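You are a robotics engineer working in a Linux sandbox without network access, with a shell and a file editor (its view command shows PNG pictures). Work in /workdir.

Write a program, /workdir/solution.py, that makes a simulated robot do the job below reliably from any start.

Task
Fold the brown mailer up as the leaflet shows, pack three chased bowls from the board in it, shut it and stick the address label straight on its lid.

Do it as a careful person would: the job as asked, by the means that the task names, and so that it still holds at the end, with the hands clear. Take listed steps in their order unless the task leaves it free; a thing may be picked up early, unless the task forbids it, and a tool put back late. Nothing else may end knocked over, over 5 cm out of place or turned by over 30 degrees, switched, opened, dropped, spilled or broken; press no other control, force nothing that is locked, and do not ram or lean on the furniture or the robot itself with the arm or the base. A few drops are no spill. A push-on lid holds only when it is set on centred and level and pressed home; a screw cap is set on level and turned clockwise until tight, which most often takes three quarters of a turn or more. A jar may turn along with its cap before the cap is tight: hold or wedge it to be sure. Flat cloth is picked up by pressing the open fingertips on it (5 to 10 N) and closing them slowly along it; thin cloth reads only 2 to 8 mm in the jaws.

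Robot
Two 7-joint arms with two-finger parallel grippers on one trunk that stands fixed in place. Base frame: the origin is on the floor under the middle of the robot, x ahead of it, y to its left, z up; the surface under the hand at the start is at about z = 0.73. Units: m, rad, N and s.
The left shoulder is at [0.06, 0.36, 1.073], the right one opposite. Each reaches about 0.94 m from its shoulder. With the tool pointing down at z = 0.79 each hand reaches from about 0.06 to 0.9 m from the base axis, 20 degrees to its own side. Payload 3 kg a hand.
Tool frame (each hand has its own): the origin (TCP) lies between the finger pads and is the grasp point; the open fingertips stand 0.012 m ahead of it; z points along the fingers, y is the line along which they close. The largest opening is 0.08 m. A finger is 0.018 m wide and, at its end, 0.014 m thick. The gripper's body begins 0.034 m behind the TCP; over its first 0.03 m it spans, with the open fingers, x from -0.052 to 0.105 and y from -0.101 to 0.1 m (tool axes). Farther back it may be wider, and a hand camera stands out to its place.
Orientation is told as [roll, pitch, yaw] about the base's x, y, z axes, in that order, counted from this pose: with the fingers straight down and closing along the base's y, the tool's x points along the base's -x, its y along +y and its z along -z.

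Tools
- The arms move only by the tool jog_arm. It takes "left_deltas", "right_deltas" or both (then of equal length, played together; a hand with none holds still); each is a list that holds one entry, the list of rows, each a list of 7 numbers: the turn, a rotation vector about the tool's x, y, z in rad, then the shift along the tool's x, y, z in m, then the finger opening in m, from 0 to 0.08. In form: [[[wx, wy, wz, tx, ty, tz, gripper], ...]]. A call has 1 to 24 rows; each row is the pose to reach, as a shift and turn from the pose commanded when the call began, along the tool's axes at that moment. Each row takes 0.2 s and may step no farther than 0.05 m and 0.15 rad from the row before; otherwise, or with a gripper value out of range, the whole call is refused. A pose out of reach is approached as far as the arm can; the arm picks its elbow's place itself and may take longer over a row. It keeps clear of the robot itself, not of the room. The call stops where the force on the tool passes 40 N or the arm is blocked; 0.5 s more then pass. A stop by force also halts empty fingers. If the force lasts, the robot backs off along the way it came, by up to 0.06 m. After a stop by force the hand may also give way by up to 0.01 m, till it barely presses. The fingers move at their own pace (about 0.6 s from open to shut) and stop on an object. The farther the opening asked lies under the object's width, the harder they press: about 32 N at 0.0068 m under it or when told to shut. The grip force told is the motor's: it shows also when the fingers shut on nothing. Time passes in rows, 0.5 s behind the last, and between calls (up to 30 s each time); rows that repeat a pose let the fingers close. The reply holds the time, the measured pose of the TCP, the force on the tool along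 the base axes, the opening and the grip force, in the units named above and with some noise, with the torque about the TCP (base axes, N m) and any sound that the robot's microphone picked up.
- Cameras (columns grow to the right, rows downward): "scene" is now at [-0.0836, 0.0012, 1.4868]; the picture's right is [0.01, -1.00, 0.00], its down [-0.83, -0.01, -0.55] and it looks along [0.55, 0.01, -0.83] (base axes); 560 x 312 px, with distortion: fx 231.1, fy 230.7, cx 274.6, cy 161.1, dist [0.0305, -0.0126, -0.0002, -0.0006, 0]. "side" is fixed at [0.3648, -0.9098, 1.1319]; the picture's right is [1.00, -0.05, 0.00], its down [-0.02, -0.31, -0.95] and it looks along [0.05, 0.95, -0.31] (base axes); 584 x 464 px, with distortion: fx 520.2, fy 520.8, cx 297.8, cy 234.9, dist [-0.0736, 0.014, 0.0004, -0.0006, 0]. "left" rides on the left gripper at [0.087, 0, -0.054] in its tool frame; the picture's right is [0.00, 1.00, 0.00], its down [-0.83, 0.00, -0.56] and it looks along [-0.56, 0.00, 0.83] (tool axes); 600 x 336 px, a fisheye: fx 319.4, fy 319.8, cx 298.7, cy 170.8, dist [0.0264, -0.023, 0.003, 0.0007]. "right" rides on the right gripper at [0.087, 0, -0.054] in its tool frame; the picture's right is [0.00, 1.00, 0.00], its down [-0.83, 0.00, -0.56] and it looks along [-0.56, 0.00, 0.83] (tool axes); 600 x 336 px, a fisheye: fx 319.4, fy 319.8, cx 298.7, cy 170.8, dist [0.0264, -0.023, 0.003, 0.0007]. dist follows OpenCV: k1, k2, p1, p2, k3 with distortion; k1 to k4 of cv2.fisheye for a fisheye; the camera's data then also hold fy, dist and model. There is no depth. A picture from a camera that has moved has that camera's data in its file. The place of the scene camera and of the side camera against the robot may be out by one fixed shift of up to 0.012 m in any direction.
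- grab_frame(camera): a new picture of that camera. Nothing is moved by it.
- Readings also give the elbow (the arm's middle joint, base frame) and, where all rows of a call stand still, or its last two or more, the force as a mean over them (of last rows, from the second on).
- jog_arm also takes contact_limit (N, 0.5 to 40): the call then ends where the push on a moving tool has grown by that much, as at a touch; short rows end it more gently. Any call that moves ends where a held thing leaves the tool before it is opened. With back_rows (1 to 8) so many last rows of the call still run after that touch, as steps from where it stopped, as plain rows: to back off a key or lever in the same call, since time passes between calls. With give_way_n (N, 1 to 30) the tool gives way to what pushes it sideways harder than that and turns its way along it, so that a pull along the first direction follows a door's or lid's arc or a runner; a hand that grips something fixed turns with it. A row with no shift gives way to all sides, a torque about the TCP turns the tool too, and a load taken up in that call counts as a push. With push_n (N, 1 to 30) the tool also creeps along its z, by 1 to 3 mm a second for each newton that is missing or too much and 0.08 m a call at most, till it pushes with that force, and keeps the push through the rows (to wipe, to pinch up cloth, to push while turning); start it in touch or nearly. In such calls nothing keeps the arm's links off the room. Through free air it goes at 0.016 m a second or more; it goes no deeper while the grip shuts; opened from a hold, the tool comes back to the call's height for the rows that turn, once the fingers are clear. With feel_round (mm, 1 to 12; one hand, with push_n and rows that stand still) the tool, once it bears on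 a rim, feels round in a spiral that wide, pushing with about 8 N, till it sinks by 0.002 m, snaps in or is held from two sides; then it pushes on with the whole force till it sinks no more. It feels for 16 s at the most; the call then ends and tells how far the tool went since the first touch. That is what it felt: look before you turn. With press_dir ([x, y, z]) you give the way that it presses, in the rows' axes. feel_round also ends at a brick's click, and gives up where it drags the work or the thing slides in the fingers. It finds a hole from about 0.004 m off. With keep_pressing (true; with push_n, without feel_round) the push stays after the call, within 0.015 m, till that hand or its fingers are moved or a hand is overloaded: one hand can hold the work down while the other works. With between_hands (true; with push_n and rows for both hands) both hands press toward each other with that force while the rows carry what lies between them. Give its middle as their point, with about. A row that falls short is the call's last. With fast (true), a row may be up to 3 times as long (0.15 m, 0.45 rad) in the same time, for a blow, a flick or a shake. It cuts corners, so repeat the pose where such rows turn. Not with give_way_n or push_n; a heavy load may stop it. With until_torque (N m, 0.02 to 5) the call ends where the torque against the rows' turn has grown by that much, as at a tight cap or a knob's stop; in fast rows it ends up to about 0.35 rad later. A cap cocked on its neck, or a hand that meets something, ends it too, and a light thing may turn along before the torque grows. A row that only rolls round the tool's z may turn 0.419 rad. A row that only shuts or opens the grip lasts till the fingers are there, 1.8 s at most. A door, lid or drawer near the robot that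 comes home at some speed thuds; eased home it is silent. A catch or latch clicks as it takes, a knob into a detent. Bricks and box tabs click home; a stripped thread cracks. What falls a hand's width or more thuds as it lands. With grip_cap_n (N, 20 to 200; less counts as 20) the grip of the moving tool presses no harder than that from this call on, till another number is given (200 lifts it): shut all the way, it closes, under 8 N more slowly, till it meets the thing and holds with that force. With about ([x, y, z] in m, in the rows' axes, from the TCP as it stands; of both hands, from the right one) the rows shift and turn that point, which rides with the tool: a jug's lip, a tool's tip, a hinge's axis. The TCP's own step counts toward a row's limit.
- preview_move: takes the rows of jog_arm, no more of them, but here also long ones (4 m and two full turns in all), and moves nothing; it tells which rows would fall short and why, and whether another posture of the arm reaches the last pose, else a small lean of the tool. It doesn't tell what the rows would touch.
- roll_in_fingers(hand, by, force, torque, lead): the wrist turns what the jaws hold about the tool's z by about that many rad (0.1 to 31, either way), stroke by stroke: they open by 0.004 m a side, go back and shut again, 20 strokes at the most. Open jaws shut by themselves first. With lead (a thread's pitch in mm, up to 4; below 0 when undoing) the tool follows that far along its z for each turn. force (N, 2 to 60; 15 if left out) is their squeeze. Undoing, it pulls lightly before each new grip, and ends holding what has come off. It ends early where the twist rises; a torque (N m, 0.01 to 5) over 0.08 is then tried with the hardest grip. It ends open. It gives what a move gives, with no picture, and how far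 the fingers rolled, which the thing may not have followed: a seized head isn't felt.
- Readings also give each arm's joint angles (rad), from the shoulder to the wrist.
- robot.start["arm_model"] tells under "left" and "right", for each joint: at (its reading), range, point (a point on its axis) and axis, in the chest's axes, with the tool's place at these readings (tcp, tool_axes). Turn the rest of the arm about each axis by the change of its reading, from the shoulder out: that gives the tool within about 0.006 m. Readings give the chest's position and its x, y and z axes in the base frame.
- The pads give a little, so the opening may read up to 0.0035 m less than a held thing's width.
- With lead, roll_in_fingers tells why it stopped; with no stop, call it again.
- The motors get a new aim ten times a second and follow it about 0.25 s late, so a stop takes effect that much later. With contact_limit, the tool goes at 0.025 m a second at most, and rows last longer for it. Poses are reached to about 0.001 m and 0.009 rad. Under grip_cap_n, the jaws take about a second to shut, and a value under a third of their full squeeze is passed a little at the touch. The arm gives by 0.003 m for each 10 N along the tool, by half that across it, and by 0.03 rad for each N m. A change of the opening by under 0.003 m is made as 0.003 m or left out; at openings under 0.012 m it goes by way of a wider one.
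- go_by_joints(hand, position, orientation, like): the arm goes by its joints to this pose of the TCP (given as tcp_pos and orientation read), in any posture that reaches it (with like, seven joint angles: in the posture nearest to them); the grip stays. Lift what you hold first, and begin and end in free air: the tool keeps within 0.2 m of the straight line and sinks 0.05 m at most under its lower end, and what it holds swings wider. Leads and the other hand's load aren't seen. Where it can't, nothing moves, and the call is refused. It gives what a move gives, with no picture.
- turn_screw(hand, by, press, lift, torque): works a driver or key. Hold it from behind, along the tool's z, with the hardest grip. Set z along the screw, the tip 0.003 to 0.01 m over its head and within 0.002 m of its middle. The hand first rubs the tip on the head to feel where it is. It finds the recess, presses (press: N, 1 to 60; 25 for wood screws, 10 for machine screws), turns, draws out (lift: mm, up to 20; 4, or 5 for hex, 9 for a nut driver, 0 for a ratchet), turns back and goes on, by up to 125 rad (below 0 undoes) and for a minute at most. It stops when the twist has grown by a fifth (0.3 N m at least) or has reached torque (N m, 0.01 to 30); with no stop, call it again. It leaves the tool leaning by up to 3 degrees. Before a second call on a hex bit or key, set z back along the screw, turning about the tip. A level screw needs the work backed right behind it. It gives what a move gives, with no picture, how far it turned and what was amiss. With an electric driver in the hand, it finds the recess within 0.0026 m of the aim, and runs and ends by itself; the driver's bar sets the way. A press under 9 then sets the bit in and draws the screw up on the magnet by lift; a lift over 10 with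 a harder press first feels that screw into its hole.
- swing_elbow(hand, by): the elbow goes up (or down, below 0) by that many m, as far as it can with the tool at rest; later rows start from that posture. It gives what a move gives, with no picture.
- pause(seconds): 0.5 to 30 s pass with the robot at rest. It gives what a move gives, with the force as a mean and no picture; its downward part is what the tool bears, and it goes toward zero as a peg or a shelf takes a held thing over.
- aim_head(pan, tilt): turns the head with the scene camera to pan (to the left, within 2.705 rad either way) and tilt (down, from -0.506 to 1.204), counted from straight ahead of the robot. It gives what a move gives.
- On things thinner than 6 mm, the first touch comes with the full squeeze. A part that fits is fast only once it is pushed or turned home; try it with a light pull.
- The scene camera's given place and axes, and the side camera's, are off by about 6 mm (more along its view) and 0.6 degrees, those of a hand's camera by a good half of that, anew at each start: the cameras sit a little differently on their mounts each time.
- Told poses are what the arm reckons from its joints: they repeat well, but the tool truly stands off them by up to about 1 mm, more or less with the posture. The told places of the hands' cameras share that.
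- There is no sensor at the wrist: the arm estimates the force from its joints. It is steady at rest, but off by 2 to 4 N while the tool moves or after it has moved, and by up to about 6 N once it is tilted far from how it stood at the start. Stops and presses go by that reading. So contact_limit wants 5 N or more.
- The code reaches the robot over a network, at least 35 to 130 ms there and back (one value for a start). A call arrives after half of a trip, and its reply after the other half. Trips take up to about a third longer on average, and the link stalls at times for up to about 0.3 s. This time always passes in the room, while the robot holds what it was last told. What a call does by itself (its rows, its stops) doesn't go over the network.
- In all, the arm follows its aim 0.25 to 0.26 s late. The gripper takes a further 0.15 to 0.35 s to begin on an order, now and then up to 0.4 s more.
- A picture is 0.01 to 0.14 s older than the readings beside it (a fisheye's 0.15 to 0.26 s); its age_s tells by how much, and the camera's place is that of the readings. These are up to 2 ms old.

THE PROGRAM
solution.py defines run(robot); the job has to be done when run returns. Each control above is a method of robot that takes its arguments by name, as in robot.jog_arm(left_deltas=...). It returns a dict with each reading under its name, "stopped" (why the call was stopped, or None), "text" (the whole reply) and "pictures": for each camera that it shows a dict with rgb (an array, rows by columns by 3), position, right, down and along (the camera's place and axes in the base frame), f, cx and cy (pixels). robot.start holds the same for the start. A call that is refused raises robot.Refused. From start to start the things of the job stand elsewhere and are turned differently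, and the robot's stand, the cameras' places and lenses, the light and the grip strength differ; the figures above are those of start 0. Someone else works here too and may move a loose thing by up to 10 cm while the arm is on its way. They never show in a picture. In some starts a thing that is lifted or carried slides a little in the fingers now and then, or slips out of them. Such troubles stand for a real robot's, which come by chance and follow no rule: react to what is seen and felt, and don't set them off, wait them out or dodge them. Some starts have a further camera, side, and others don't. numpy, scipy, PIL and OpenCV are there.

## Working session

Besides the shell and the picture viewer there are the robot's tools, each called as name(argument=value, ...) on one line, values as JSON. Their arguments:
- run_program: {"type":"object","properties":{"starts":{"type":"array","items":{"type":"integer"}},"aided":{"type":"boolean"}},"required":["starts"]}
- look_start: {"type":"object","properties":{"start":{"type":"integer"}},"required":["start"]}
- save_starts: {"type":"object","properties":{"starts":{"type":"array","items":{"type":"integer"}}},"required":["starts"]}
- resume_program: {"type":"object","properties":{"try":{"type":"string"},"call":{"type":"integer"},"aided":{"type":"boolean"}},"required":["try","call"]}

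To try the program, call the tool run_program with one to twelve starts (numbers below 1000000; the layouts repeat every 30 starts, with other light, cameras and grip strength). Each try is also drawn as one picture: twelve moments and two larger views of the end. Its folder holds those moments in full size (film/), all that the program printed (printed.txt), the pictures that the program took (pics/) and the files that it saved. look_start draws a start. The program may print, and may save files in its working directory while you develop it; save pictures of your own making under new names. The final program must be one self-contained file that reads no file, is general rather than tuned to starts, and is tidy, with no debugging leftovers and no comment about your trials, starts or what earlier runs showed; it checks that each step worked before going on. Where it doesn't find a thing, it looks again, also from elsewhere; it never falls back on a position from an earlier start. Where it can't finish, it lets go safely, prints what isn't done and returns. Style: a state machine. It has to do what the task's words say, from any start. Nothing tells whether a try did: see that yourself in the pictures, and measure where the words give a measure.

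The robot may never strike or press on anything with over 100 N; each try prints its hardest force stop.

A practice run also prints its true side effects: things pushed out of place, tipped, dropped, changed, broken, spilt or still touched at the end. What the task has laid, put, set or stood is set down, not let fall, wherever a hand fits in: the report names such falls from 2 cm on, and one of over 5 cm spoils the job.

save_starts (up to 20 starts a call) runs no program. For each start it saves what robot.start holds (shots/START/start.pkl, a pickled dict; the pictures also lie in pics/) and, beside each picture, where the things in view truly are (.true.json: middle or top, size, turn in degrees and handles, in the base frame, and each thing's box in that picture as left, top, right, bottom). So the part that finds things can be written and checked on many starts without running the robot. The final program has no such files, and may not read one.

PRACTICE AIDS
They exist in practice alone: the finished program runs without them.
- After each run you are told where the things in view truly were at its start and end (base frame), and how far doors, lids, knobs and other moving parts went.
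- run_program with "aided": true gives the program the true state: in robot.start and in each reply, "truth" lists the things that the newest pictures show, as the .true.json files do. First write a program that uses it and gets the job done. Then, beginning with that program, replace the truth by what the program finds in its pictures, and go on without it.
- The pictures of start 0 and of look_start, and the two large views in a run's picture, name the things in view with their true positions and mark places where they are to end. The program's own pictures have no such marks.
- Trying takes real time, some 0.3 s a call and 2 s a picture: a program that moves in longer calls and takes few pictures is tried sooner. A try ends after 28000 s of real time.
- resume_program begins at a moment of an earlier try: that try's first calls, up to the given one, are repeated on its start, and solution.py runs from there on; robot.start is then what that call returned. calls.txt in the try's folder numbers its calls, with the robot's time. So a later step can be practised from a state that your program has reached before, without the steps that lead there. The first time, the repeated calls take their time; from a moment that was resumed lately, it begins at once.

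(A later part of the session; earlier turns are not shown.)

```bash
cd /workdir; cat src/c_moves.py; cat src/d_layout.py
```

```text
# ---------------------------------------------------------------- where a hand stands, in the mailer's frame

SIDE_CHAIN = ("outer", "top", "inner")
BOXED = {"front": 90, "back": 90,
         **{part(side, name): 90 for side in HAND for name in ("front ear", "back ear", *SIDE_CHAIN)}}
RIM = WALL_HEIGHT + CARD        # height of the finished walls and of the shut lid
FRONT_CORNER, BACK_CORNER = (-9, 0, TIP), (9, 0, TIP)   # edges of the shut fingertips

LABEL_PLACE = (24, 0)
LABEL_FREE = 65.0               # so much of the held label stands out of the fingers
LABEL_LEAN = 48.0               # the held label stands this far off upright
LABEL_TOUCH = LABEL_FREE * cos(LABEL_LEAN)

# Attitudes along a stroke: (crease angle, heading, lean, toward).
FRONT_STROKE = [(0, -90, 10, -90), (15, -90, 19, -90), (40, -90, 26, -80), (80, -90, 28, -62),
                (125, -90, 26, -58), (150, -90, 19, -85)]
BACK_EAR_STROKE = [(-24, 8, 18, -5), (0, 0, 18, 0), (15, -20, 18, -15), (30, -40, 18, -20), (45, -50, 18, -20),
                   (80, -60, 18, -20), (100, -80, 22, -30), (115, -90, 24, -40), (135, -90, 24, -50),
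                   (145, -90, 23, -65)]
FRONT_EAR_STROKE = [(-40, -150, 15, -90), (50, -150, 15, -90), (80, -135, 15, -90), (110, -120, 15, -90),
                    (130, -105, 12, -30), (150, -105, 15, 30)]


def springs_back_to(deepest):
    """The angle at which a crease comes to rest after it was folded to `deepest`."""
    return 0.616 * (deepest - 5)


def stroke_attitude(side, stroke, angle):
    at, heading, lean, toward = np.array(stroke, float).T
    heading, x, y = (np.interp(angle, at, values) for values in (heading, lean * cos(toward), lean * sin(toward)))
    return attitude(side, heading, np.hypot(x, y), np.degrees(np.arctan2(y, x)))


def against(point, normal, R):
    """The tool pose whose shut fingertips touch the plane through `point` from the side `normal`."""
    inward = R.T @ -normal
    reach = max((np.where(inward > 0, high, low) - (0, 0, TIP)) @ inward for low, high in hand_boxes(0)[:2])
    return place(point + normal * reach, R)


def wall_point(wall, x, height, angle, off=0.0):
    """A point `off` mm off the outer face of the front or back wall, `height` from its crease."""
    way = -1 if wall == "front" else 1
    return fold({wall: angle})[wall]((x, way * (HALF_DEPTH + height), -off))


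def front_lift(angle, gap=-4.0):
    """The left finger at the front wall: first its flank lifts the edge, then its tip pushes the face."""
    R = stroke_attitude(LEFT, FRONT_STROKE, angle)
    if angle < 62:
        height = FRONT_HEIGHT + gap * np.interp(angle, (35, 62), (1, 0.25))
        return place(wall_point("front", -28, height, angle), R, (-9, 0, TIP - np.interp(angle, (25, 62), (11, 6))))
    return place(wall_point("front", -28, np.interp(angle, (100, 160), (45.5, 37)), angle), R, FRONT_CORNER)


def front_press(angle):
    """The left fingertips flat on the free edge of the front wall."""
    edge = wall_point("front", -30, FRONT_HEIGHT, angle)
    return place(edge, attitude(LEFT, 0))


def front_pinch(side, x, angle, lean):
    upright = Pose((side * x, -HALF_DEPTH, MID + 41), attitude(side, 0, lean, 0))
    return hinge(vec(0, -HALF_DEPTH, MID), -EX, angle - 90) @ upright


def back_lift(angle):
    """The right finger reaching in from the side under the tuck flap, while back wall and lid lie low."""
    point = wall_point("back", 68, 186, angle, np.interp(angle, (20, 90), (36.5, 14.5)))
    return place(point, attitude(RIGHT, -195, 45, 0))


def back_push(angle, height=198):
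    R = attitude(RIGHT, -90, np.interp(angle, (90, 130, 150), (0, 25, 18)), 90)
    return place(wall_point("back", -10, height, angle), R, BACK_CORNER)


def back_ear_push(side, angles, angle):
    """Opening and pose of a hand that straddles the back ear and pushes it with one pad."""
    name = part(side, "back ear")
    ear, R = fold({**angles, name: angle})[name], stroke_attitude(side, BACK_EAR_STROKE, angle)
    opening, normal = np.interp(angle, (100, 136), (80, 52)), -ear.R[:, 2]
    inward = R.T @ -normal
    point = ear((side * np.interp(angle, (40, 136), (145, 150)), 81, 0))
    point = point + normal * (9 * abs(inward[0]) - 20 * min(inward[2], 0))
    return opening, place(point, R, (0, -np.sign(inward[1]) * opening / 2, TIP))


def front_ear_push(side, angles, angle):
    name = part(side, "front ear")
    ear = fold({**angles, name: angle})[name]
    return 0.0, against(ear((side * 143, -79, 0)), -ear.R[:, 2], stroke_attitude(side, FRONT_EAR_STROKE, angle))


def side_point(side, chain, distance):
    """A point on the outer face of the inner wall, `distance` from the base along the card, and its normal."""
    wall = fold({part(side, name): angle for name, angle in zip(SIDE_CHAIN, chain)})[part(side, "inner")]
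    return wall((side * (HALF_WIDTH + distance), -5, 0)), -wall.R[:, 2]


def side_lift(side, angle):
    """The finger under the unfolded side: first at its free edge, then on its face."""
    R = attitude(side, -180, np.interp(angle, (20, 40, 60), (22, 30, 36)), np.interp(angle, (30, 60), (0, -35)))
    y = np.interp(angle, (25, 55), (0, -15))
    if angle <= 50:
        return place(side_point(side, (angle, 0, 0), 111.3)[0] + (0, y, -20), R)
    point, normal = side_point(side, (angle, 0, 0), 96)
    return against(point + (0, y, 0), normal, R)


def straddle(side, x, z, opening):
    """A hand astride the side wall, with the pad of its inner finger `x` from the middle."""
    return place((side * (x + opening / 2), -5, z), attitude(side, -90))


def lid_pinch(side, angle):
    """A hand that holds the back wall and the unfolded lid by the far end of the tuck flap."""
    return hinge(vec(0, HALF_DEPTH, MID), EX, angle - 90) @ Pose((side * 35, HALF_DEPTH, MID + 203), attitude(side, 0, 15))


def tuck_pinch(angle):
    flat = hinge(vec(0, TUCK_Y, MID), -EX, 90) @ Pose((-40, TUCK_Y, MID + 30), attitude(LEFT, 0))
    return fold({**BOXED, "tuck": angle})["tuck"] @ flat


def tuck_push(angle, opening=30):
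    point = fold({**BOXED, "tuck": angle})["tuck"]((-40, TUCK_Y + np.interp(angle, (85, 95, 125), (40, 26, 33)), 0))
    return place(point + (0, np.interp(angle, (85, 95), (14, 0)) + opening / 2, 0), attitude(LEFT, 0))


def wing_push(side, angle):
    name = part(side, "wing")
    wing = fold({**BOXED, name: angle})[name]
    R = attitude(side, -180, 62, np.interp(angle, (0, 90, 150), (10, 0, -22)))
    return against(wing((side * (WING_X + 33), LID_Y + 42, 0)), -wing.R[:, 2], R)


def lid_draw(angle):
    """The right fingertips flat on the lid's front crease; they bear on it to draw it off upright."""
    crease = fold({**BOXED, "lid": angle})["lid"]((0, TUCK_Y, MID))
    return place(crease + (0, 6, MID + 0.5 - np.interp(angle, (15, 30), (3, 0))), attitude(RIGHT, 0))


def lid_straddle(lid, tuck, level=0.0):
    """Opening and pose of a hand with one fingertip on the lid and one on the tuck flap, which it
    bends to `tuck`. As `level` goes to 1 the hand rights itself about the fingertip on the lid."""
    panels = fold({**BOXED, "lid": lid, "tuck": tuck})
    on_lid = panels["lid"]((0, TUCK_Y - 35, 0))
    _, y, z = on_lid - panels["tuck"]((0, TUCK_Y + 30, 0))
    opening, lean = np.hypot(y, z) + 5 * level, np.degrees(np.arctan2(z, y)) * (1 - level)
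    return opening, place(on_lid + (4, 0, 0), attitude(RIGHT, 0, lean, -90) @ turn(EY, -14), (8, -opening / 2, TIP))


def backstop():
    """The open left hand behind the back wall, clear of a right hand that works on the lid."""
    return place((0, HALF_DEPTH - 1, 46), turn(EY, -12) @ attitude(LEFT, 90, 23, 90), (-9, 47, TIP))


def label_pinch(x, y, z):
    """The right hand coming from the left, with its pads in a plane that rises toward the robot
    and their leading corner at this point."""
    return place((x, y, z), attitude(RIGHT, 0, LABEL_LEAN, -90) @ turn(EY, 58), FRONT_CORNER)


def label_lowered(height):
    """The pinch when the label's far edge lies in its place on the lid and the pads are `height` above it."""
    x, y = LABEL_PLACE
    return label_pinch(x - 8, y + 40 - np.sqrt(LABEL_FREE ** 2 - min(height, LABEL_TOUCH) ** 2) + 1.5 * (height < LABEL_TOUCH), RIM + height)


# ---------------------------------------------------------------- what stands where

BOARD, FEEDER = vec(70, 150), vec(60, 59)       # half sizes
LABEL, LABEL_HEIGHT = vec(30, 40), 75.0
FEEDER_BEHIND_LABEL = 43.0
BOWL_RADIUS, BOWL_HEIGHT, BOARD_HEIGHT = 27.0, 22.0, 10.0
ROBOT_FRONT = 185.0             # the robot's platform ends short of this
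TABLE_ROOM = 440.0              # the table is clear this far from its front edge


def flat(x, y, yaw=0.0, z=0.0):
    return Pose((x, y, z), turn(EZ, yaw))


def along(outline, spacing):
    """Points along a closed outline, with the direction of the outline at each."""
    points, directions = [], []
    for a, b in zip(outline, np.roll(outline, -1, 0)):
        length = np.linalg.norm(b - a)
        if length > 0.5:
            count = max(round(length / spacing), 1)
            points += [a + (b - a) * (n + 0.5) / count for n in range(count)]
            directions += [(b - a) / length] * count
    return np.array(points), np.array(directions)


def rectangle(half):
    return np.array([(x * half[0], y * half[1], 0) for x, y in ((-1, -1), (1, -1), (1, 1), (-1, 1))])


def distance_to(pose, half, points):
    """How far the points lie outside a rectangle, seen from above; below zero inside."""
    beyond = np.abs(pose.inverse()(points)[..., :2]) - half
    return np.linalg.norm(np.maximum(beyond, 0), axis=-1) + np.minimum(beyond.max(-1), 0)


class Layout:
    """What is known of the mailer and of the things around it, in the working frame."""

    def __init__(self):
        self.box, self.angles = Pose(), {name: 0.0 for name in PANELS}
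        self.board = self.label = self.feeder = self.edge = None
        self.bowls = []
        self.surveyed = self.labelled = False

    def is_inside(self, bowl):
        return distance_to(self.box, (HALF_WIDTH, HALF_DEPTH), bowl) < -10

    def packed(self):
        return [bowl for bowl in self.bowls if self.is_inside(bowl)]

    def loose(self):
        return [bowl for bowl in self.bowls if not self.is_inside(bowl)]

    def moved_bowl(self, old, new):
        self.bowls[np.argmin([np.linalg.norm(bowl - old) for bowl in self.bowls])] = new

    def obstacles(self):
        bowls = [(flat(*bowl[:2]), vec(BOWL_RADIUS, BOWL_RADIUS)) for bowl in self.loose()]
        return [(self.board, BOARD), (self.feeder, FEEDER), (self.label, LABEL), *bowls]

    def free_span(self, near, far):
        """From where to where the table is clear, from left to right, between these depths."""
        points = np.vstack([pose(along(rectangle(half), 10)[0]) for pose, half in self.obstacles()])
        x = points[:, 0] + np.sign(points[:, 0]) * 0.8 * np.abs(points[:, 1] - np.clip(points[:, 1], near, far))
        return x[x < 0].max(), x[x > 0].min()

    def free_way(self, goal):
        """Places of the flat blank on its way to `goal` that keep it off the other things."""
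        rim = np.vstack([along(panel[3], 20)[0] for panel in PANELS.values()])
        pivot, first = vec(0, 40, 0), yaw_of(self.box)
        farthest = max(self.box(rim)[:, 1].max(), self.edge + TABLE_ROOM)

        def way(bulge):
            shares = np.linspace(0, 1, 13)[1:]
            return [Pose(self.box(pivot) + s * (goal(pivot) - self.box(pivot)) + 4 * s * (1 - s) * bulge,
                         turn(EZ, first + s * wrap(yaw_of(goal) - first))) @ Pose(-pivot) for s in shares]

        def cost(bulge):
            points = np.array([pose(rim) for pose in way(bulge)])
            gaps = [distance_to(pose, half, points).min(1) for pose, half in self.obstacles()]
            gaps += [points[..., 1].min(1) - max(ROBOT_FRONT, self.edge - 70), farthest - points[..., 1].max(1)]
            return np.sum(np.maximum(18 - np.array(gaps), 0) ** 2) + 0.1 * np.linalg.norm(bulge)

        return way(min((vec(x, y, 0) for x in range(-75, 76, 25) for y in range(-50, 76, 25)), key=cost))
```

```bash
cd /workdir; cat src/e_job.py
```

```text
# ---------------------------------------------------------------- the job

SAFE_HEIGHT = 235.0             # fingertips this high pass over the upright lid
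BOWL_PLACES = [((34, -2), (56, 26)), ((-34, -2), (-56, 26)), ((0, -11), None)]    # set down at, pushed on to
TRIES = 3
EL={'lifter':0,'front':25,'crease':20,'over':0}


class Job:
    def __init__(self, robot):
        self.arms = Arms(robot)
        self.scene = Scene(self.arms)
        self.angles = self.scene.angles
        self.go, self.travel = self.arms.go, self.arms.travel
        self.work, self.wait = self.arms.work, self.arms.wait

    # ---- the state machine

    def states(self):
        """Each state with what it does and whether that is done, in the leaflet's order."""
        scene, angles = self.scene, self.angles
        walled = self.is_rolled(LEFT)
        return [
            ("find the things", self.survey, scene.surveyed),
            ("fold the front wall up", self.fold_front, walled or angles["front"] > 89),
            ("fold the back wall up", self.fold_back, walled or angles["back"] > 76),
            ("fold the left side", lambda: self.fold_side(LEFT), walled),
            ("fold the right side", lambda: self.fold_side(RIGHT), self.is_rolled(RIGHT)),
            ("pack the bowls", self.pack, len(scene.packed()) == 3),
            ("fold the tuck flap", self.fold_tuck, angles["tuck"] > 60),
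            ("fold the left wing", lambda: self.fold_wing(LEFT), angles[part(LEFT, "wing")] > 82),
            ("fold the right wing", lambda: self.fold_wing(RIGHT), angles[part(RIGHT, "wing")] > 82),
            ("bend the lid forward", self.bend_lid, angles["lid"] > 36),
            ("shut the lid", self.shut, angles["lid"] > 85),
            ("stick the label on", self.stick_label, scene.labelled),
        ]

    def run(self):
        tries = {}
        while left := [(name, action) for name, action, done in self.states() if not done]:
            name, action = left[0]
            tries[name] = tries.get(name, 0) + 1
            if tries[name] > TRIES:
                print("Not done:", "; ".join(name for name, _ in left))
                break
            print(f"{name}, try {tries[name]}")
            try:
                action()
            except Failed as trouble:
                print(f"Could not {name}: {trouble}")
                raise
        self.rest(RIGHT, LEFT)

    def is_rolled(self, side):
        return all(abs(self.angles[part(side, name)] - 90) < 12 for name in SIDE_CHAIN)

    # ---- getting about

    @property
    def box(self):
        return self.scene.box

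    def at(self, point, R):
        return self.box @ place(point, R)

    def outward(self, pose, side, x, y, z):
        """The pose shifted along the mailer's axes, x toward this side."""
        return pose.shifted(*self.box.R @ (side * x, y, z))

    def perch(self, side):
        """Where a hand waits and looks at the mailer from."""
        x, y, _ = clear_of_shoulder(side, self.box.p + (side * 160, -110, 0))
        return place((x, y, SAFE_HEIGHT), attitude(side, np.degrees(np.arctan2(y - self.box.p[1] - 40, 160))))

    def rest(self, *sides):
        for side in sides:
            self.travel(side, self.perch(side))

    def look(self, *sides):
        self.rest(*sides)
        self.scene.follow(*sides)

    def survey(self):
        self.scene.find_blank()
        x, y, _ = self.box((0, 40, 0))
        for heading, dx, dy, z in ((-90, 210, -150, 270), (0, 150, -60, 200)):
            self.go({side: [80, place(clear_of_shoulder(side, (x + side * dx, y + dy, z)), attitude(side, heading))]
                     for side in HAND})
            self.scene.remember(LEFT, RIGHT)
        self.rest(LEFT, RIGHT)
        self.scene.remember(LEFT, RIGHT)
        self.scene.take_stock()

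    def station(self, y, left_room, right_room, behind=80):
        """A square place for the mailer at depth y, near the middle, with this room to either side."""
        low, high = self.scene.free_span(y - 80, y + behind)
        low, high = low + left_room, high - right_room
        return Pose((np.clip(0, low, high) if low < high else (low + high) / 2, y, 0))

    def depth(self, nearest, farthest):
        """The handiest depth for the mailer within these distances from the table's edge."""
        return np.clip(500, self.scene.edge + nearest, self.scene.edge + farthest)

    # ---- moving and holding the mailer

    def slide(self, goal):
        """Slides the flat blank over the table under two fingertips."""
        way = self.scene.free_way(goal)
        grip = Pose((0, 20, 0), turn(EZ, -yaw_of(self.box) / 2))

        def hands(boxes, *heights):
            return {side: [0] + [box @ grip @ place((side * 90, 0, z), attitude(side, 0))
                                 for box in boxes for z in heights] for side in HAND}

        self.go(hands([self.box], 110, 14))
        self.work(hands([self.box], -1), GENTLE)
        self.work(hands(way, -1), 10)
        self.arms.ease(LEFT, RIGHT)
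        self.scene.box = goal
        self.go(hands([goal], 60))
        self.look(LEFT, RIGHT)

    def pinch_front(self, side, x, lean, elbow=0):
        pose = self.box @ front_pinch(side, x, self.angles["front"], lean)
        self.travel(side, pose @ Pose((0, 0, -75)), elbow)
        self.go({side: [30, pose]}, 15)
        self.arms.grip(side, 0)
        if not 1 < self.arms[side].width < 6:
            raise Failed("the front wall is not in the fingers")

    def carry(self, side, goal):
        """Draws the mailer to `goal` with the hand that holds it."""
        now = self.arms[side].aim
        then = goal @ self.box.inverse() @ now
        self.work({side: [now.shifted(0, 0, 2), then.shifted(0, 0, 2), then]}, 15)
        self.scene.box = goal

    def bear_down(self, side, by):
        self.work({side: [self.arms[side].aim.shifted(0, 0, -by)]}, 2)

    def let_go(self, side, opening=30):
        self.work({side: [self.arms[side].pose]}, 2)
        self.arms.grip(side, opening)
        self.go({side: [self.arms[side].aim @ Pose((0, 0, -65))]}, 30)

    def pin(self, side, pose, opening, elbow=0):
        """Presses the card on the table with the fingertips at `pose`."""
        self.travel(side, pose.shifted(0, 0, 80), elbow)
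        self.go({side: [opening, pose.shifted(0, 0, 16)]}, 20)
        self.work({side: [pose]}, GENTLE)

    def hold_wall(self, side):
        pose = self.at((side * 99.8, -42, 32), attitude(side, -90))
        self.travel(side, pose.shifted(0, 0, 80))
        self.go({side: [40, pose]}, 16)
        self.arms.grip(side, 0)
        if not 6 < self.arms[side].width < 14:
            raise Failed("the side wall is not in the fingers")
        self.bear_down(side, 4)

    # ---- front and back wall

    def fold_front(self):
        if self.angles["front"] < 80:
            self.bring_to_edge()
            self.lift_front()
        self.crease_front(156)

    def bring_to_edge(self):
        """Squares the blank with its front wall over the table's edge, where a finger gets under it."""
        goal = self.station(self.scene.edge + 86, 232, 232)
        for _ in range(2 * TRIES):
            off = goal.inverse() @ self.box
            if abs(off.p[0]) < 12 and abs(off.p[1]) + abs(yaw_of(off)) < 9 and abs(yaw_of(off)) < 4:
                return
            self.slide(goal.shifted(0, -np.clip(off.p[1] / 2, -5, 5), 0))
        raise Failed("the blank does not slide into place")

    def lift_front(self):
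        def lifter(first, last):
            return [self.box @ front_lift(angle) for angle in steps(first, last, 5)]

        holder, start = self.at((40, 4, -2), attitude(RIGHT, 90, 17, 90)), self.box @ front_lift(0, 8)
        self.pin(RIGHT, holder, 50, EL['front'])
        self.travel(LEFT, start.shifted(0, 0, 70), EL['lifter'])
        self.go({LEFT: [0, start]}, 12)
        self.work({LEFT: [self.box @ front_lift(0)]}, 2)
        self.work({LEFT: lifter(0, 132)}, 6)
        self.arms.ease(RIGHT)
        self.go({RIGHT: [holder.shifted(0, 0, 14), holder.shifted(20, 25, 32), holder.shifted(70, 50, 92)]}, 20)
        self.work({LEFT: lifter(132, 165)}, 4)
        self.wait(3)
        end = self.box @ front_lift(145)
        self.go({LEFT: [end, end.shifted(0, -5, 20), end.shifted(0, -15, 50), end.shifted(0, -15, 110)]}, 12)
        self.angles["front"] = springs_back_to(148)
        self.look(LEFT, RIGHT)

    def crease_front(self, deepest):
        """Presses the upright front wall over by its edge, so that it springs back to square."""
        def presser(angle, bearing=3.0):
            return (self.box @ front_press(angle)).shifted(0, 0, -bearing)

        first, hand = self.angles["front"], self.arms[LEFT]
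        self.travel(LEFT, presser(first, -50))
        self.go({LEFT: [0, presser(first, -8)]}, 10)
        self.work({LEFT: [presser(first)]}, 2)
        self.work({LEFT: [presser(angle) for angle in steps(first, deepest, 5)]}, 5)
        for _ in range(3):
            self.wait(1)
            self.bear_down(LEFT, np.clip(hand.pose.p[2] - presser(deepest, 0).p[2], -3, 6))
        self.wait(3)
        self.work({LEFT: [presser(angle, 1) for angle in steps(deepest, 110, 6)]}, 6)
        self.go({LEFT: [presser(98, -10), presser(95, -50)]}, 12)
        self.angles["front"] = springs_back_to(deepest)
        self.look(LEFT, RIGHT)

    def fold_back(self):
        if self.angles["back"] < 15:
            self.crease_back()
        if self.angles["back"] < 45:
            self.lift_back()
        self.push_back_over()

    def crease_back(self):
        """Tips the base up about the pinned back wall; let down again, it lifts the lid off the table."""
        front, holder = self.angles["front"], self.at((70, 100, -2), attitude(RIGHT, 90, 15, 45))

        def tipped(first, last):
            return [self.box @ hinge(vec(0, HALF_DEPTH, MID), -EX, angle) @ front_pinch(LEFT, 70, front - min(angle, 10), 15)
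                    for angle in steps(first, last, 4)]

        self.pinch_front(LEFT, 70, 15)
        self.pin(RIGHT, holder, 0, EL['crease'])
        self.work({LEFT: tipped(0, 60)})
        self.wait(3)
        self.work({LEFT: tipped(60, 30)})
        self.arms.ease(RIGHT)
        self.go({RIGHT: [holder.shifted(10, 10, 42), holder.shifted(90, 10, 110)]}, 25)
        self.travel(RIGHT, self.at((270, 60, 200), attitude(RIGHT, 0)))
        self.work({LEFT: tipped(30, 0)})
        self.angles["back"] = 22
        self.carry(LEFT, self.station(self.depth(45, 165), 232, 232, 220))
        self.let_go(LEFT)
        self.look(LEFT, RIGHT)

    def lift_back(self):
        def lifter(first, last):
            return [self.box @ back_lift(angle) for angle in steps(first, last, 6)]

        first, holder = self.angles["back"], self.at((-30, -22, -3), attitude(LEFT, -90, 8, -90))
        start = self.box @ back_lift(first - 3)
        self.travel(RIGHT, start.shifted(130, -20, 110))
        self.pin(LEFT, holder, 70)
        self.go({RIGHT: [0, start.shifted(50, 0, 50), start]}, 25)
        self.work({RIGHT: lifter(first, 100)}, 20)
        self.wait(3)
        self.work({RIGHT: lifter(100, 40)}, 25)
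        self.angles["back"] = 54
        self.arms.ease(LEFT)
        self.go({LEFT: [holder.shifted(0, 0, 80)], RIGHT: [self.arms[RIGHT].aim.shifted(150, -20, 60)]}, 25)
        self.look(LEFT, RIGHT)

    def push_back_over(self):
        def pusher(first, last, *height):
            return [self.box @ back_push(angle, *height) for angle in steps(first, last, 5)]

        first, holder = self.angles["back"], self.at((-198, 0, -4), attitude(LEFT, 0))
        start = (self.box @ back_push(first, 215)).shifted(0, 10, -22)
        self.pin(LEFT, holder, 50, EL['over'])
        self.travel(RIGHT, self.outward(start, RIGHT, 170, -30, 50))
        self.go({RIGHT: [0, self.outward(start, RIGHT, 120, 0, 0), start]})
        self.work({RIGHT: pusher(first, 132)}, 20)
        self.work({RIGHT: [self.box @ back_push(132, 60), self.box @ back_push(134, 46)]}, 12)
        self.work({RIGHT: pusher(134, 158, 46)}, 4)
        self.wait(6)
        self.work({RIGHT: [self.box @ back_push(132, 46), self.box @ back_push(130)] + pusher(130, 78)}, 20)
        self.angles["back"] = 86
        self.arms.ease(LEFT)
        self.go({RIGHT: [self.arms[RIGHT].aim.shifted(0, 10, 60)], LEFT: [holder.shifted(0, 0, 110)]})
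        self.go({RIGHT: [self.at((200, 30, 260), attitude(RIGHT, -90))]})
        self.look(LEFT, RIGHT)

    # ---- ears and side walls

    def fold_side(self, side):
        first = side == LEFT
        self.pinch_front(-side, *((82, 22, 21) if first else (72, 28, 0)))
        room = (240, 232) if first else (125, 315)
        self.carry(-side, self.station(self.depth(65, 260), *room))
        self.bear_down(-side, 6)
        self.look(side)
        self.fold_ear(side, "back ear", back_ear_push, (-23, 136, 66), [(50, -5, 120), (18, 0, 50)], (20, -10, 70))
        self.fold_ear(side, "front ear", front_ear_push, (-45, 145, 72), [(0, 0, 70)], (25, -10, 70))
        self.lift_side(side, 48 if first else 36)
        if first:
            self.let_go(-side)
            self.look(side)
            self.hold_lid(-side)
        self.look(side)
        self.roll_side(side)
        if not first:
            self.bear_down(-side, -6)
            self.rest(side)
            self.carry(-side, self.station(self.depth(65, 260), 220, 240))
        self.let_go(-side)
        self.go({-side: [self.outward(self.arms[-side].aim, -side, 0, -50, 0)]})
        self.angles["back"] = self.angles["front"] = 90
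        self.look(LEFT, RIGHT)

    def fold_ear(self, side, name, push, stroke, way_in, way_out):
        def pusher(first, last, size):
            poses = [push(side, self.angles, angle) for angle in steps(first, last, size)]
            return [item for opening, pose in poses for item in (opening, self.box @ pose)]

        first, deepest, last = stroke
        opening, start = push(side, self.angles, first)
        start = self.box @ start
        way_in = [self.outward(start, side, *shift) for shift in way_in]
        self.travel(side, way_in[0], 22 if (side, name) == (RIGHT, "back ear") else 0)
        self.go({side: [opening, *way_in, start]}, 20)
        self.work({side: pusher(first, deepest, 10)}, 10)
        self.wait(3)
        self.work({side: pusher(deepest, last, 12)}, 14)
        self.angles[part(side, name)] = springs_back_to(deepest - 8)
        self.go({side: [self.outward(self.arms[side].aim, side, *way_out)]}, 30)

    def lift_side(self, side, tilt):
        """The holding hand lifts the mailer, so that a finger gets under the side and raises it."""
        def lifter(first, last, size):
            return [self.box @ side_lift(side, angle) for angle in steps(first, last, size)]

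        holder, start = self.arms[-side].aim, self.at((side * 218, -3, 15), attitude(side, -180, 20))
        self.travel(side, self.outward(start, side, 35, -20, 90))
        self.go({side: [0, self.outward(start, side, 12, 0, 40)]})
        self.work({-side: [holder.shifted(0, 0, tilt)]}, 6)
        self.go({side: [self.outward(start, side, 12, 0, 0), start]}, 15)
        self.work({-side: [holder], side: [self.box @ side_lift(side, 20)]}, 4)
        self.work({side: lifter(20, 50, 6) + lifter(50, 92, 6)}, 10)
        self.wait(2)
        self.work({side: lifter(92, 52, 10) + lifter(52, 38, 14)}, 20)
        self.angles[part(side, "outer")] = 40
        self.go({side: [self.outward(self.arms[side].aim, side, 22, 0, 50)]}, 20)

    def hold_lid(self, side):
        """Holds the back wall square, and the mailer down, by the end of the tuck flap."""
        first, now = self.angles["back"], self.arms[side].aim
        pose = self.box @ lid_pinch(side, first)
        above = pose @ Pose((0, 0, -45))
        self.go({side: [70, now.shifted(0, 0, above.p[2] - now.p[2]), above, pose]}, 30)
        self.arms.grip(side, 0)
        if not 1 < self.arms[side].width < 6:
            raise Failed("the tuck flap is not in the fingers")
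        self.work({side: [(self.box @ lid_pinch(side, angle)).shifted(0, 0, -4)
                          for angle in (first, *steps(first, 93, 3))]}, 4)
        self.angles["back"] = 92

    def roll_side(self, side):
        """Rolls the inner wall over the ears, squeezes it against the outer one and presses its tabs home."""
        def astride(x, z, opening=56):
            return self.box @ straddle(side, x, z, opening)

        def raised(angle):
            x, _, z = side_point(side, (angle, 0, 0), 111.3)[0]
            return astride(side * x + 14, z - 17)

        def bent(angle):
            x, _, z = side_point(side, (90, angle, 0), WALL_HEIGHT + np.interp(angle, (0, 90), (40, 46)))[0]
            return astride(side * x + 14, z)

        def on_top(z):
            return self.at((side * 99.5, -5, z), attitude(side, -90))

        self.travel(side, raised(38).shifted(0, 0, 70))
        self.go({side: [56, raised(38)]}, 16)
        self.work({side: [*map(raised, steps(38, 90, 6)), *map(bent, steps(0, 92, 8))]}, 8)
        self.wait(2)
        self.work({side: [astride(64, 42), 42, astride(63, 40, 42), astride(63, 13, 42)]}, 4)
        for opening in (30, 20, 12):
            self.work({side: [opening, astride(105 - opening, 13, opening)]}, GENTLE)
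            self.wait(0.5)
        self.work({side: [astride(94, 2, 12)]}, GENTLE)
        self.arms.grip(side, 0)
        self.wait(1)
        self.work({side: [astride(94, 13, 12)]}, GENTLE)
        self.arms.grip(side, 26)
        self.angles.update({part(side, name): 90 for name in ("front ear", "back ear", *SIDE_CHAIN)})
        self.go({side: [astride(94, 72, 12)]}, 20)
        self.go({side: [0, on_top(68)]})
        self.wait(0.5)
        self.work({side: [on_top(56)]}, 4)
        self.work({side: [on_top(44)]}, 2)
        self.wait(1)
        self.work({side: [on_top(56)]}, GENTLE)
        self.go({side: [on_top(100)]}, 20)

    # ---- the bowls

    def pack(self):
        self.travel(RIGHT, place((320, self.box.p[1], SAFE_HEIGHT), attitude(RIGHT, -45)))
        while (count := len(self.scene.packed())) < 3:
            self.pack_bowl(*BOWL_PLACES[count])

    def pack_bowl(self, spot, corner):
        R = attitude(LEFT, -90)

        def inside(x, y, z):
            return self.at((x, y, z), R)

        def above(z):
            return place((*bowl[:2], z), R)

        bowl = min(self.scene.loose(), key=lambda p: p[1])
        self.travel(LEFT, above(150).shifted(0, -20, 0))
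        self.arms.grip(LEFT, 80)
        bowl = self.scene.find_bowl(LEFT, bowl)
        self.go({LEFT: [above(60)]})
        self.go({LEFT: [above(bowl[2])]}, 20)
        self.arms.grip(LEFT, 0)
        if not 46 < self.arms[LEFT].width < 58:
            raise Failed("no bowl is in the fingers")
        x, y = spot
        abreast = place((min(bowl[0], self.box.p[0] - 240), self.box((0, y, 0))[1], 54), R)
        self.work({LEFT: [above(54), abreast, inside(-160, y, 54), inside(-150, y, 80), inside(x, y, 80),
                          inside(x, y, 22)]}, 35, carrying=True)
        self.work({LEFT: [inside(x, y, 13)]}, GENTLE)
        self.arms.grip(LEFT, 62)
        self.go({LEFT: [inside(x, y, 45)]}, 20)
        if corner:
            self.go({LEFT: [24, inside(x, y, 46), inside(x, y - 40, 45), inside(x, y - 40, 14)]}, 15)
            self.work({LEFT: [inside(x, y - 30, 14), inside(corner[0], corner[1] - 33, 14)]}, 6)
            self.go({LEFT: [inside(corner[0], corner[1] - 40, 14)]}, 6)
        self.go({LEFT: [80 if not corner else 24, inside(x, -30, 110)]})
        self.scene.moved_bowl(bowl, self.box((*(corner or spot), 14)))
        self.look(LEFT)

    # ---- tuck flap, wings and lid

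    def fold_tuck(self):
        def pinched(first, last, size):
            return [self.box @ tuck_pinch(angle) for angle in steps(first, last, size)]

        self.hold_wall(RIGHT)
        pose = self.box @ tuck_pinch(0)
        self.travel(LEFT, pose.shifted(0, 0, 60))
        self.go({LEFT: [40, pose]}, 15)
        self.arms.grip(LEFT, 0)
        self.work({LEFT: pinched(0, 62, 4)})
        self.wait(3)
        self.work({LEFT: pinched(62, 31, 6)})
        self.angles["tuck"] = 33
        self.arms.grip(LEFT, 30)
        self.go({LEFT: [self.arms[LEFT].aim @ Pose((0, 0, -45))]})
        start, end = self.box @ tuck_push(18), self.box @ tuck_push(125)
        self.go({LEFT: [start.shifted(0, 0, 35), start]})
        self.work({LEFT: [self.box @ tuck_push(angle) for angle in steps(18, 125, 6)]}, 6)
        self.wait(5)
        self.work({LEFT: [80, end.shifted(0, -16, 0)]}, GENTLE)
        self.angles["tuck"] = springs_back_to(125)
        self.go({LEFT: [end.shifted(0, -18, 80)]}, 20)
        self.rest(LEFT)
        self.let_go(RIGHT, 40)
        self.look(LEFT, RIGHT)

    def fold_wing(self, side):
        def pusher(first, last, size):
            return [self.box @ wing_push(side, angle) for angle in steps(first, last, size)]

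        start = self.box @ wing_push(side, -12)
        self.travel(side, self.outward(start, side, 80, -20, 90))
        self.hold_wall(-side)
        self.go({side: [0, self.outward(start, side, 40, 0, 20), start]}, 25)
        self.work({side: pusher(-12, 164, 8)}, 8)
        self.wait(6)
        self.work({side: pusher(164, 80, 12)}, 12)
        self.angles[part(side, "wing")] = 88
        self.go({side: [self.outward(self.arms[side].aim, side, 90, -30, 50)]})
        self.let_go(-side, 40)
        self.look(LEFT, RIGHT)

    def bend_lid(self):
        def drawn(first, last):
            return [self.box @ lid_draw(angle) for angle in steps(first, last, 3)]

        first = self.angles["lid"]
        start = self.box @ lid_draw(first)
        self.travel(RIGHT, start.shifted(0, 0, 70))
        self.go({RIGHT: [0, start.shifted(0, 0, 18)]}, 10)
        self.work({RIGHT: [start]}, GENTLE)
        self.work({RIGHT: drawn(first, 78)}, 6)
        self.wait(3)
        self.work({RIGHT: drawn(78, 45)}, 8)
        self.angles["lid"] = springs_back_to(78)
        self.go({RIGHT: [self.arms[RIGHT].aim.shifted(0, 0, 60)]}, 12)
        self.look(LEFT, RIGHT)

    def shut(self):
        def astride(states):
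            poses = [lid_straddle(*state) for state in states]
            return [item for opening, pose in poses for item in (opening, self.box @ pose)]

        tuck = self.angles["tuck"]
        opening, start = astride([(60, tuck)])
        home = astride([(90, 114, 1)])[1]
        stop = self.box @ backstop()
        behind = self.outward(stop, LEFT, 0, 22, 0)
        self.travel(LEFT, self.outward(behind, LEFT, 130, 0, 130), 25)
        self.go({LEFT: [80, self.outward(behind, LEFT, 20, 10, 70), behind]}, 25)
        self.work({LEFT: [stop]}, GENTLE)
        self.travel(RIGHT, self.outward(start, RIGHT, 20, -15, 90))
        self.go({RIGHT: [opening, start.shifted(0, 0, 50)]}, 15)
        self.work({RIGHT: [start]}, 4)
        self.work({RIGHT: astride((60, angle) for angle in steps(tuck, 118, 4))}, GENTLE)
        self.wait(0.5)
        self.work({RIGHT: astride((angle, 179 - angle) for angle in steps(60, 70, 2))}, GENTLE)
        self.work({RIGHT: astride([(72, 114, 0.25), (74, 114, 0.45)])}, GENTLE)
        self.go({LEFT: [behind, self.outward(behind, LEFT, 30, 25, 30), self.outward(behind, LEFT, 170, 10, 60)]}, 25)
        self.work({RIGHT: astride((angle, 114, min((angle - 70) / 8, 1)) for angle in steps(74, 90, 2))}, GENTLE)
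        self.bear_down(RIGHT, 7)
        self.wait(3)
        self.work({RIGHT: [home]}, GENTLE)
        self.angles["lid"] = 90
        self.go({RIGHT: [home.shifted(0, 0, 70)]}, 12)
        self.look(RIGHT, LEFT)

    # ---- the label

    def stick_label(self):
        self.travel(RIGHT, place(clear_of_shoulder(RIGHT, self.scene.label((-40, -20, 130))), attitude(RIGHT, -60)))
        self.scene.find_label(RIGHT)
        label = self.scene.label
        pinch = label @ label_pinch(-8, -25, 4)
        before = pinch.shifted(*label.R @ (0, -30, 30))
        self.travel(RIGHT, before.shifted(0, 0, 70), 20)
        self.go({RIGHT: [44, before]}, 15)
        self.go({RIGHT: [pinch]}, 8)
        self.arms.grip(RIGHT, 0)
        self.work({RIGHT: [pinch.shifted(*label.R @ (0, -14, 70))]}, 5)
        self.scene.follow(RIGHT)
        self.travel(LEFT, self.at((-230, 130, 200), attitude(LEFT, 25)))
        self.travel(RIGHT, self.box @ label_lowered(LABEL_TOUCH + 40))
        self.scene.follow(LEFT, RIGHT)
        self.go({RIGHT: [self.box @ label_lowered(LABEL_TOUCH + 6)]}, 10)
        self.scene.follow(LEFT)
        self.work({RIGHT: [self.box @ label_lowered(height) for height in steps(LABEL_TOUCH + 6, 16, 3)]}, GENTLE)
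        self.wait(1)
        self.scene.follow(LEFT, RIGHT)
        low = self.arms[RIGHT].aim
        self.work({RIGHT: [8, low @ Pose((0, -4, 0))]}, GENTLE)
        self.wait(1)
        self.scene.follow(LEFT)
        self.go({RIGHT: [self.outward(self.arms[RIGHT].aim, RIGHT, 0, -30, 0)]}, GENTLE)
        self.scene.follow(LEFT)
        self.go({RIGHT: [self.outward(self.arms[RIGHT].aim, RIGHT, 0, -20, 70)]}, 15)
        self.scene.follow(LEFT, RIGHT)
        self.scene.labelled = True


def run(robot):
    Job(robot).run()
```

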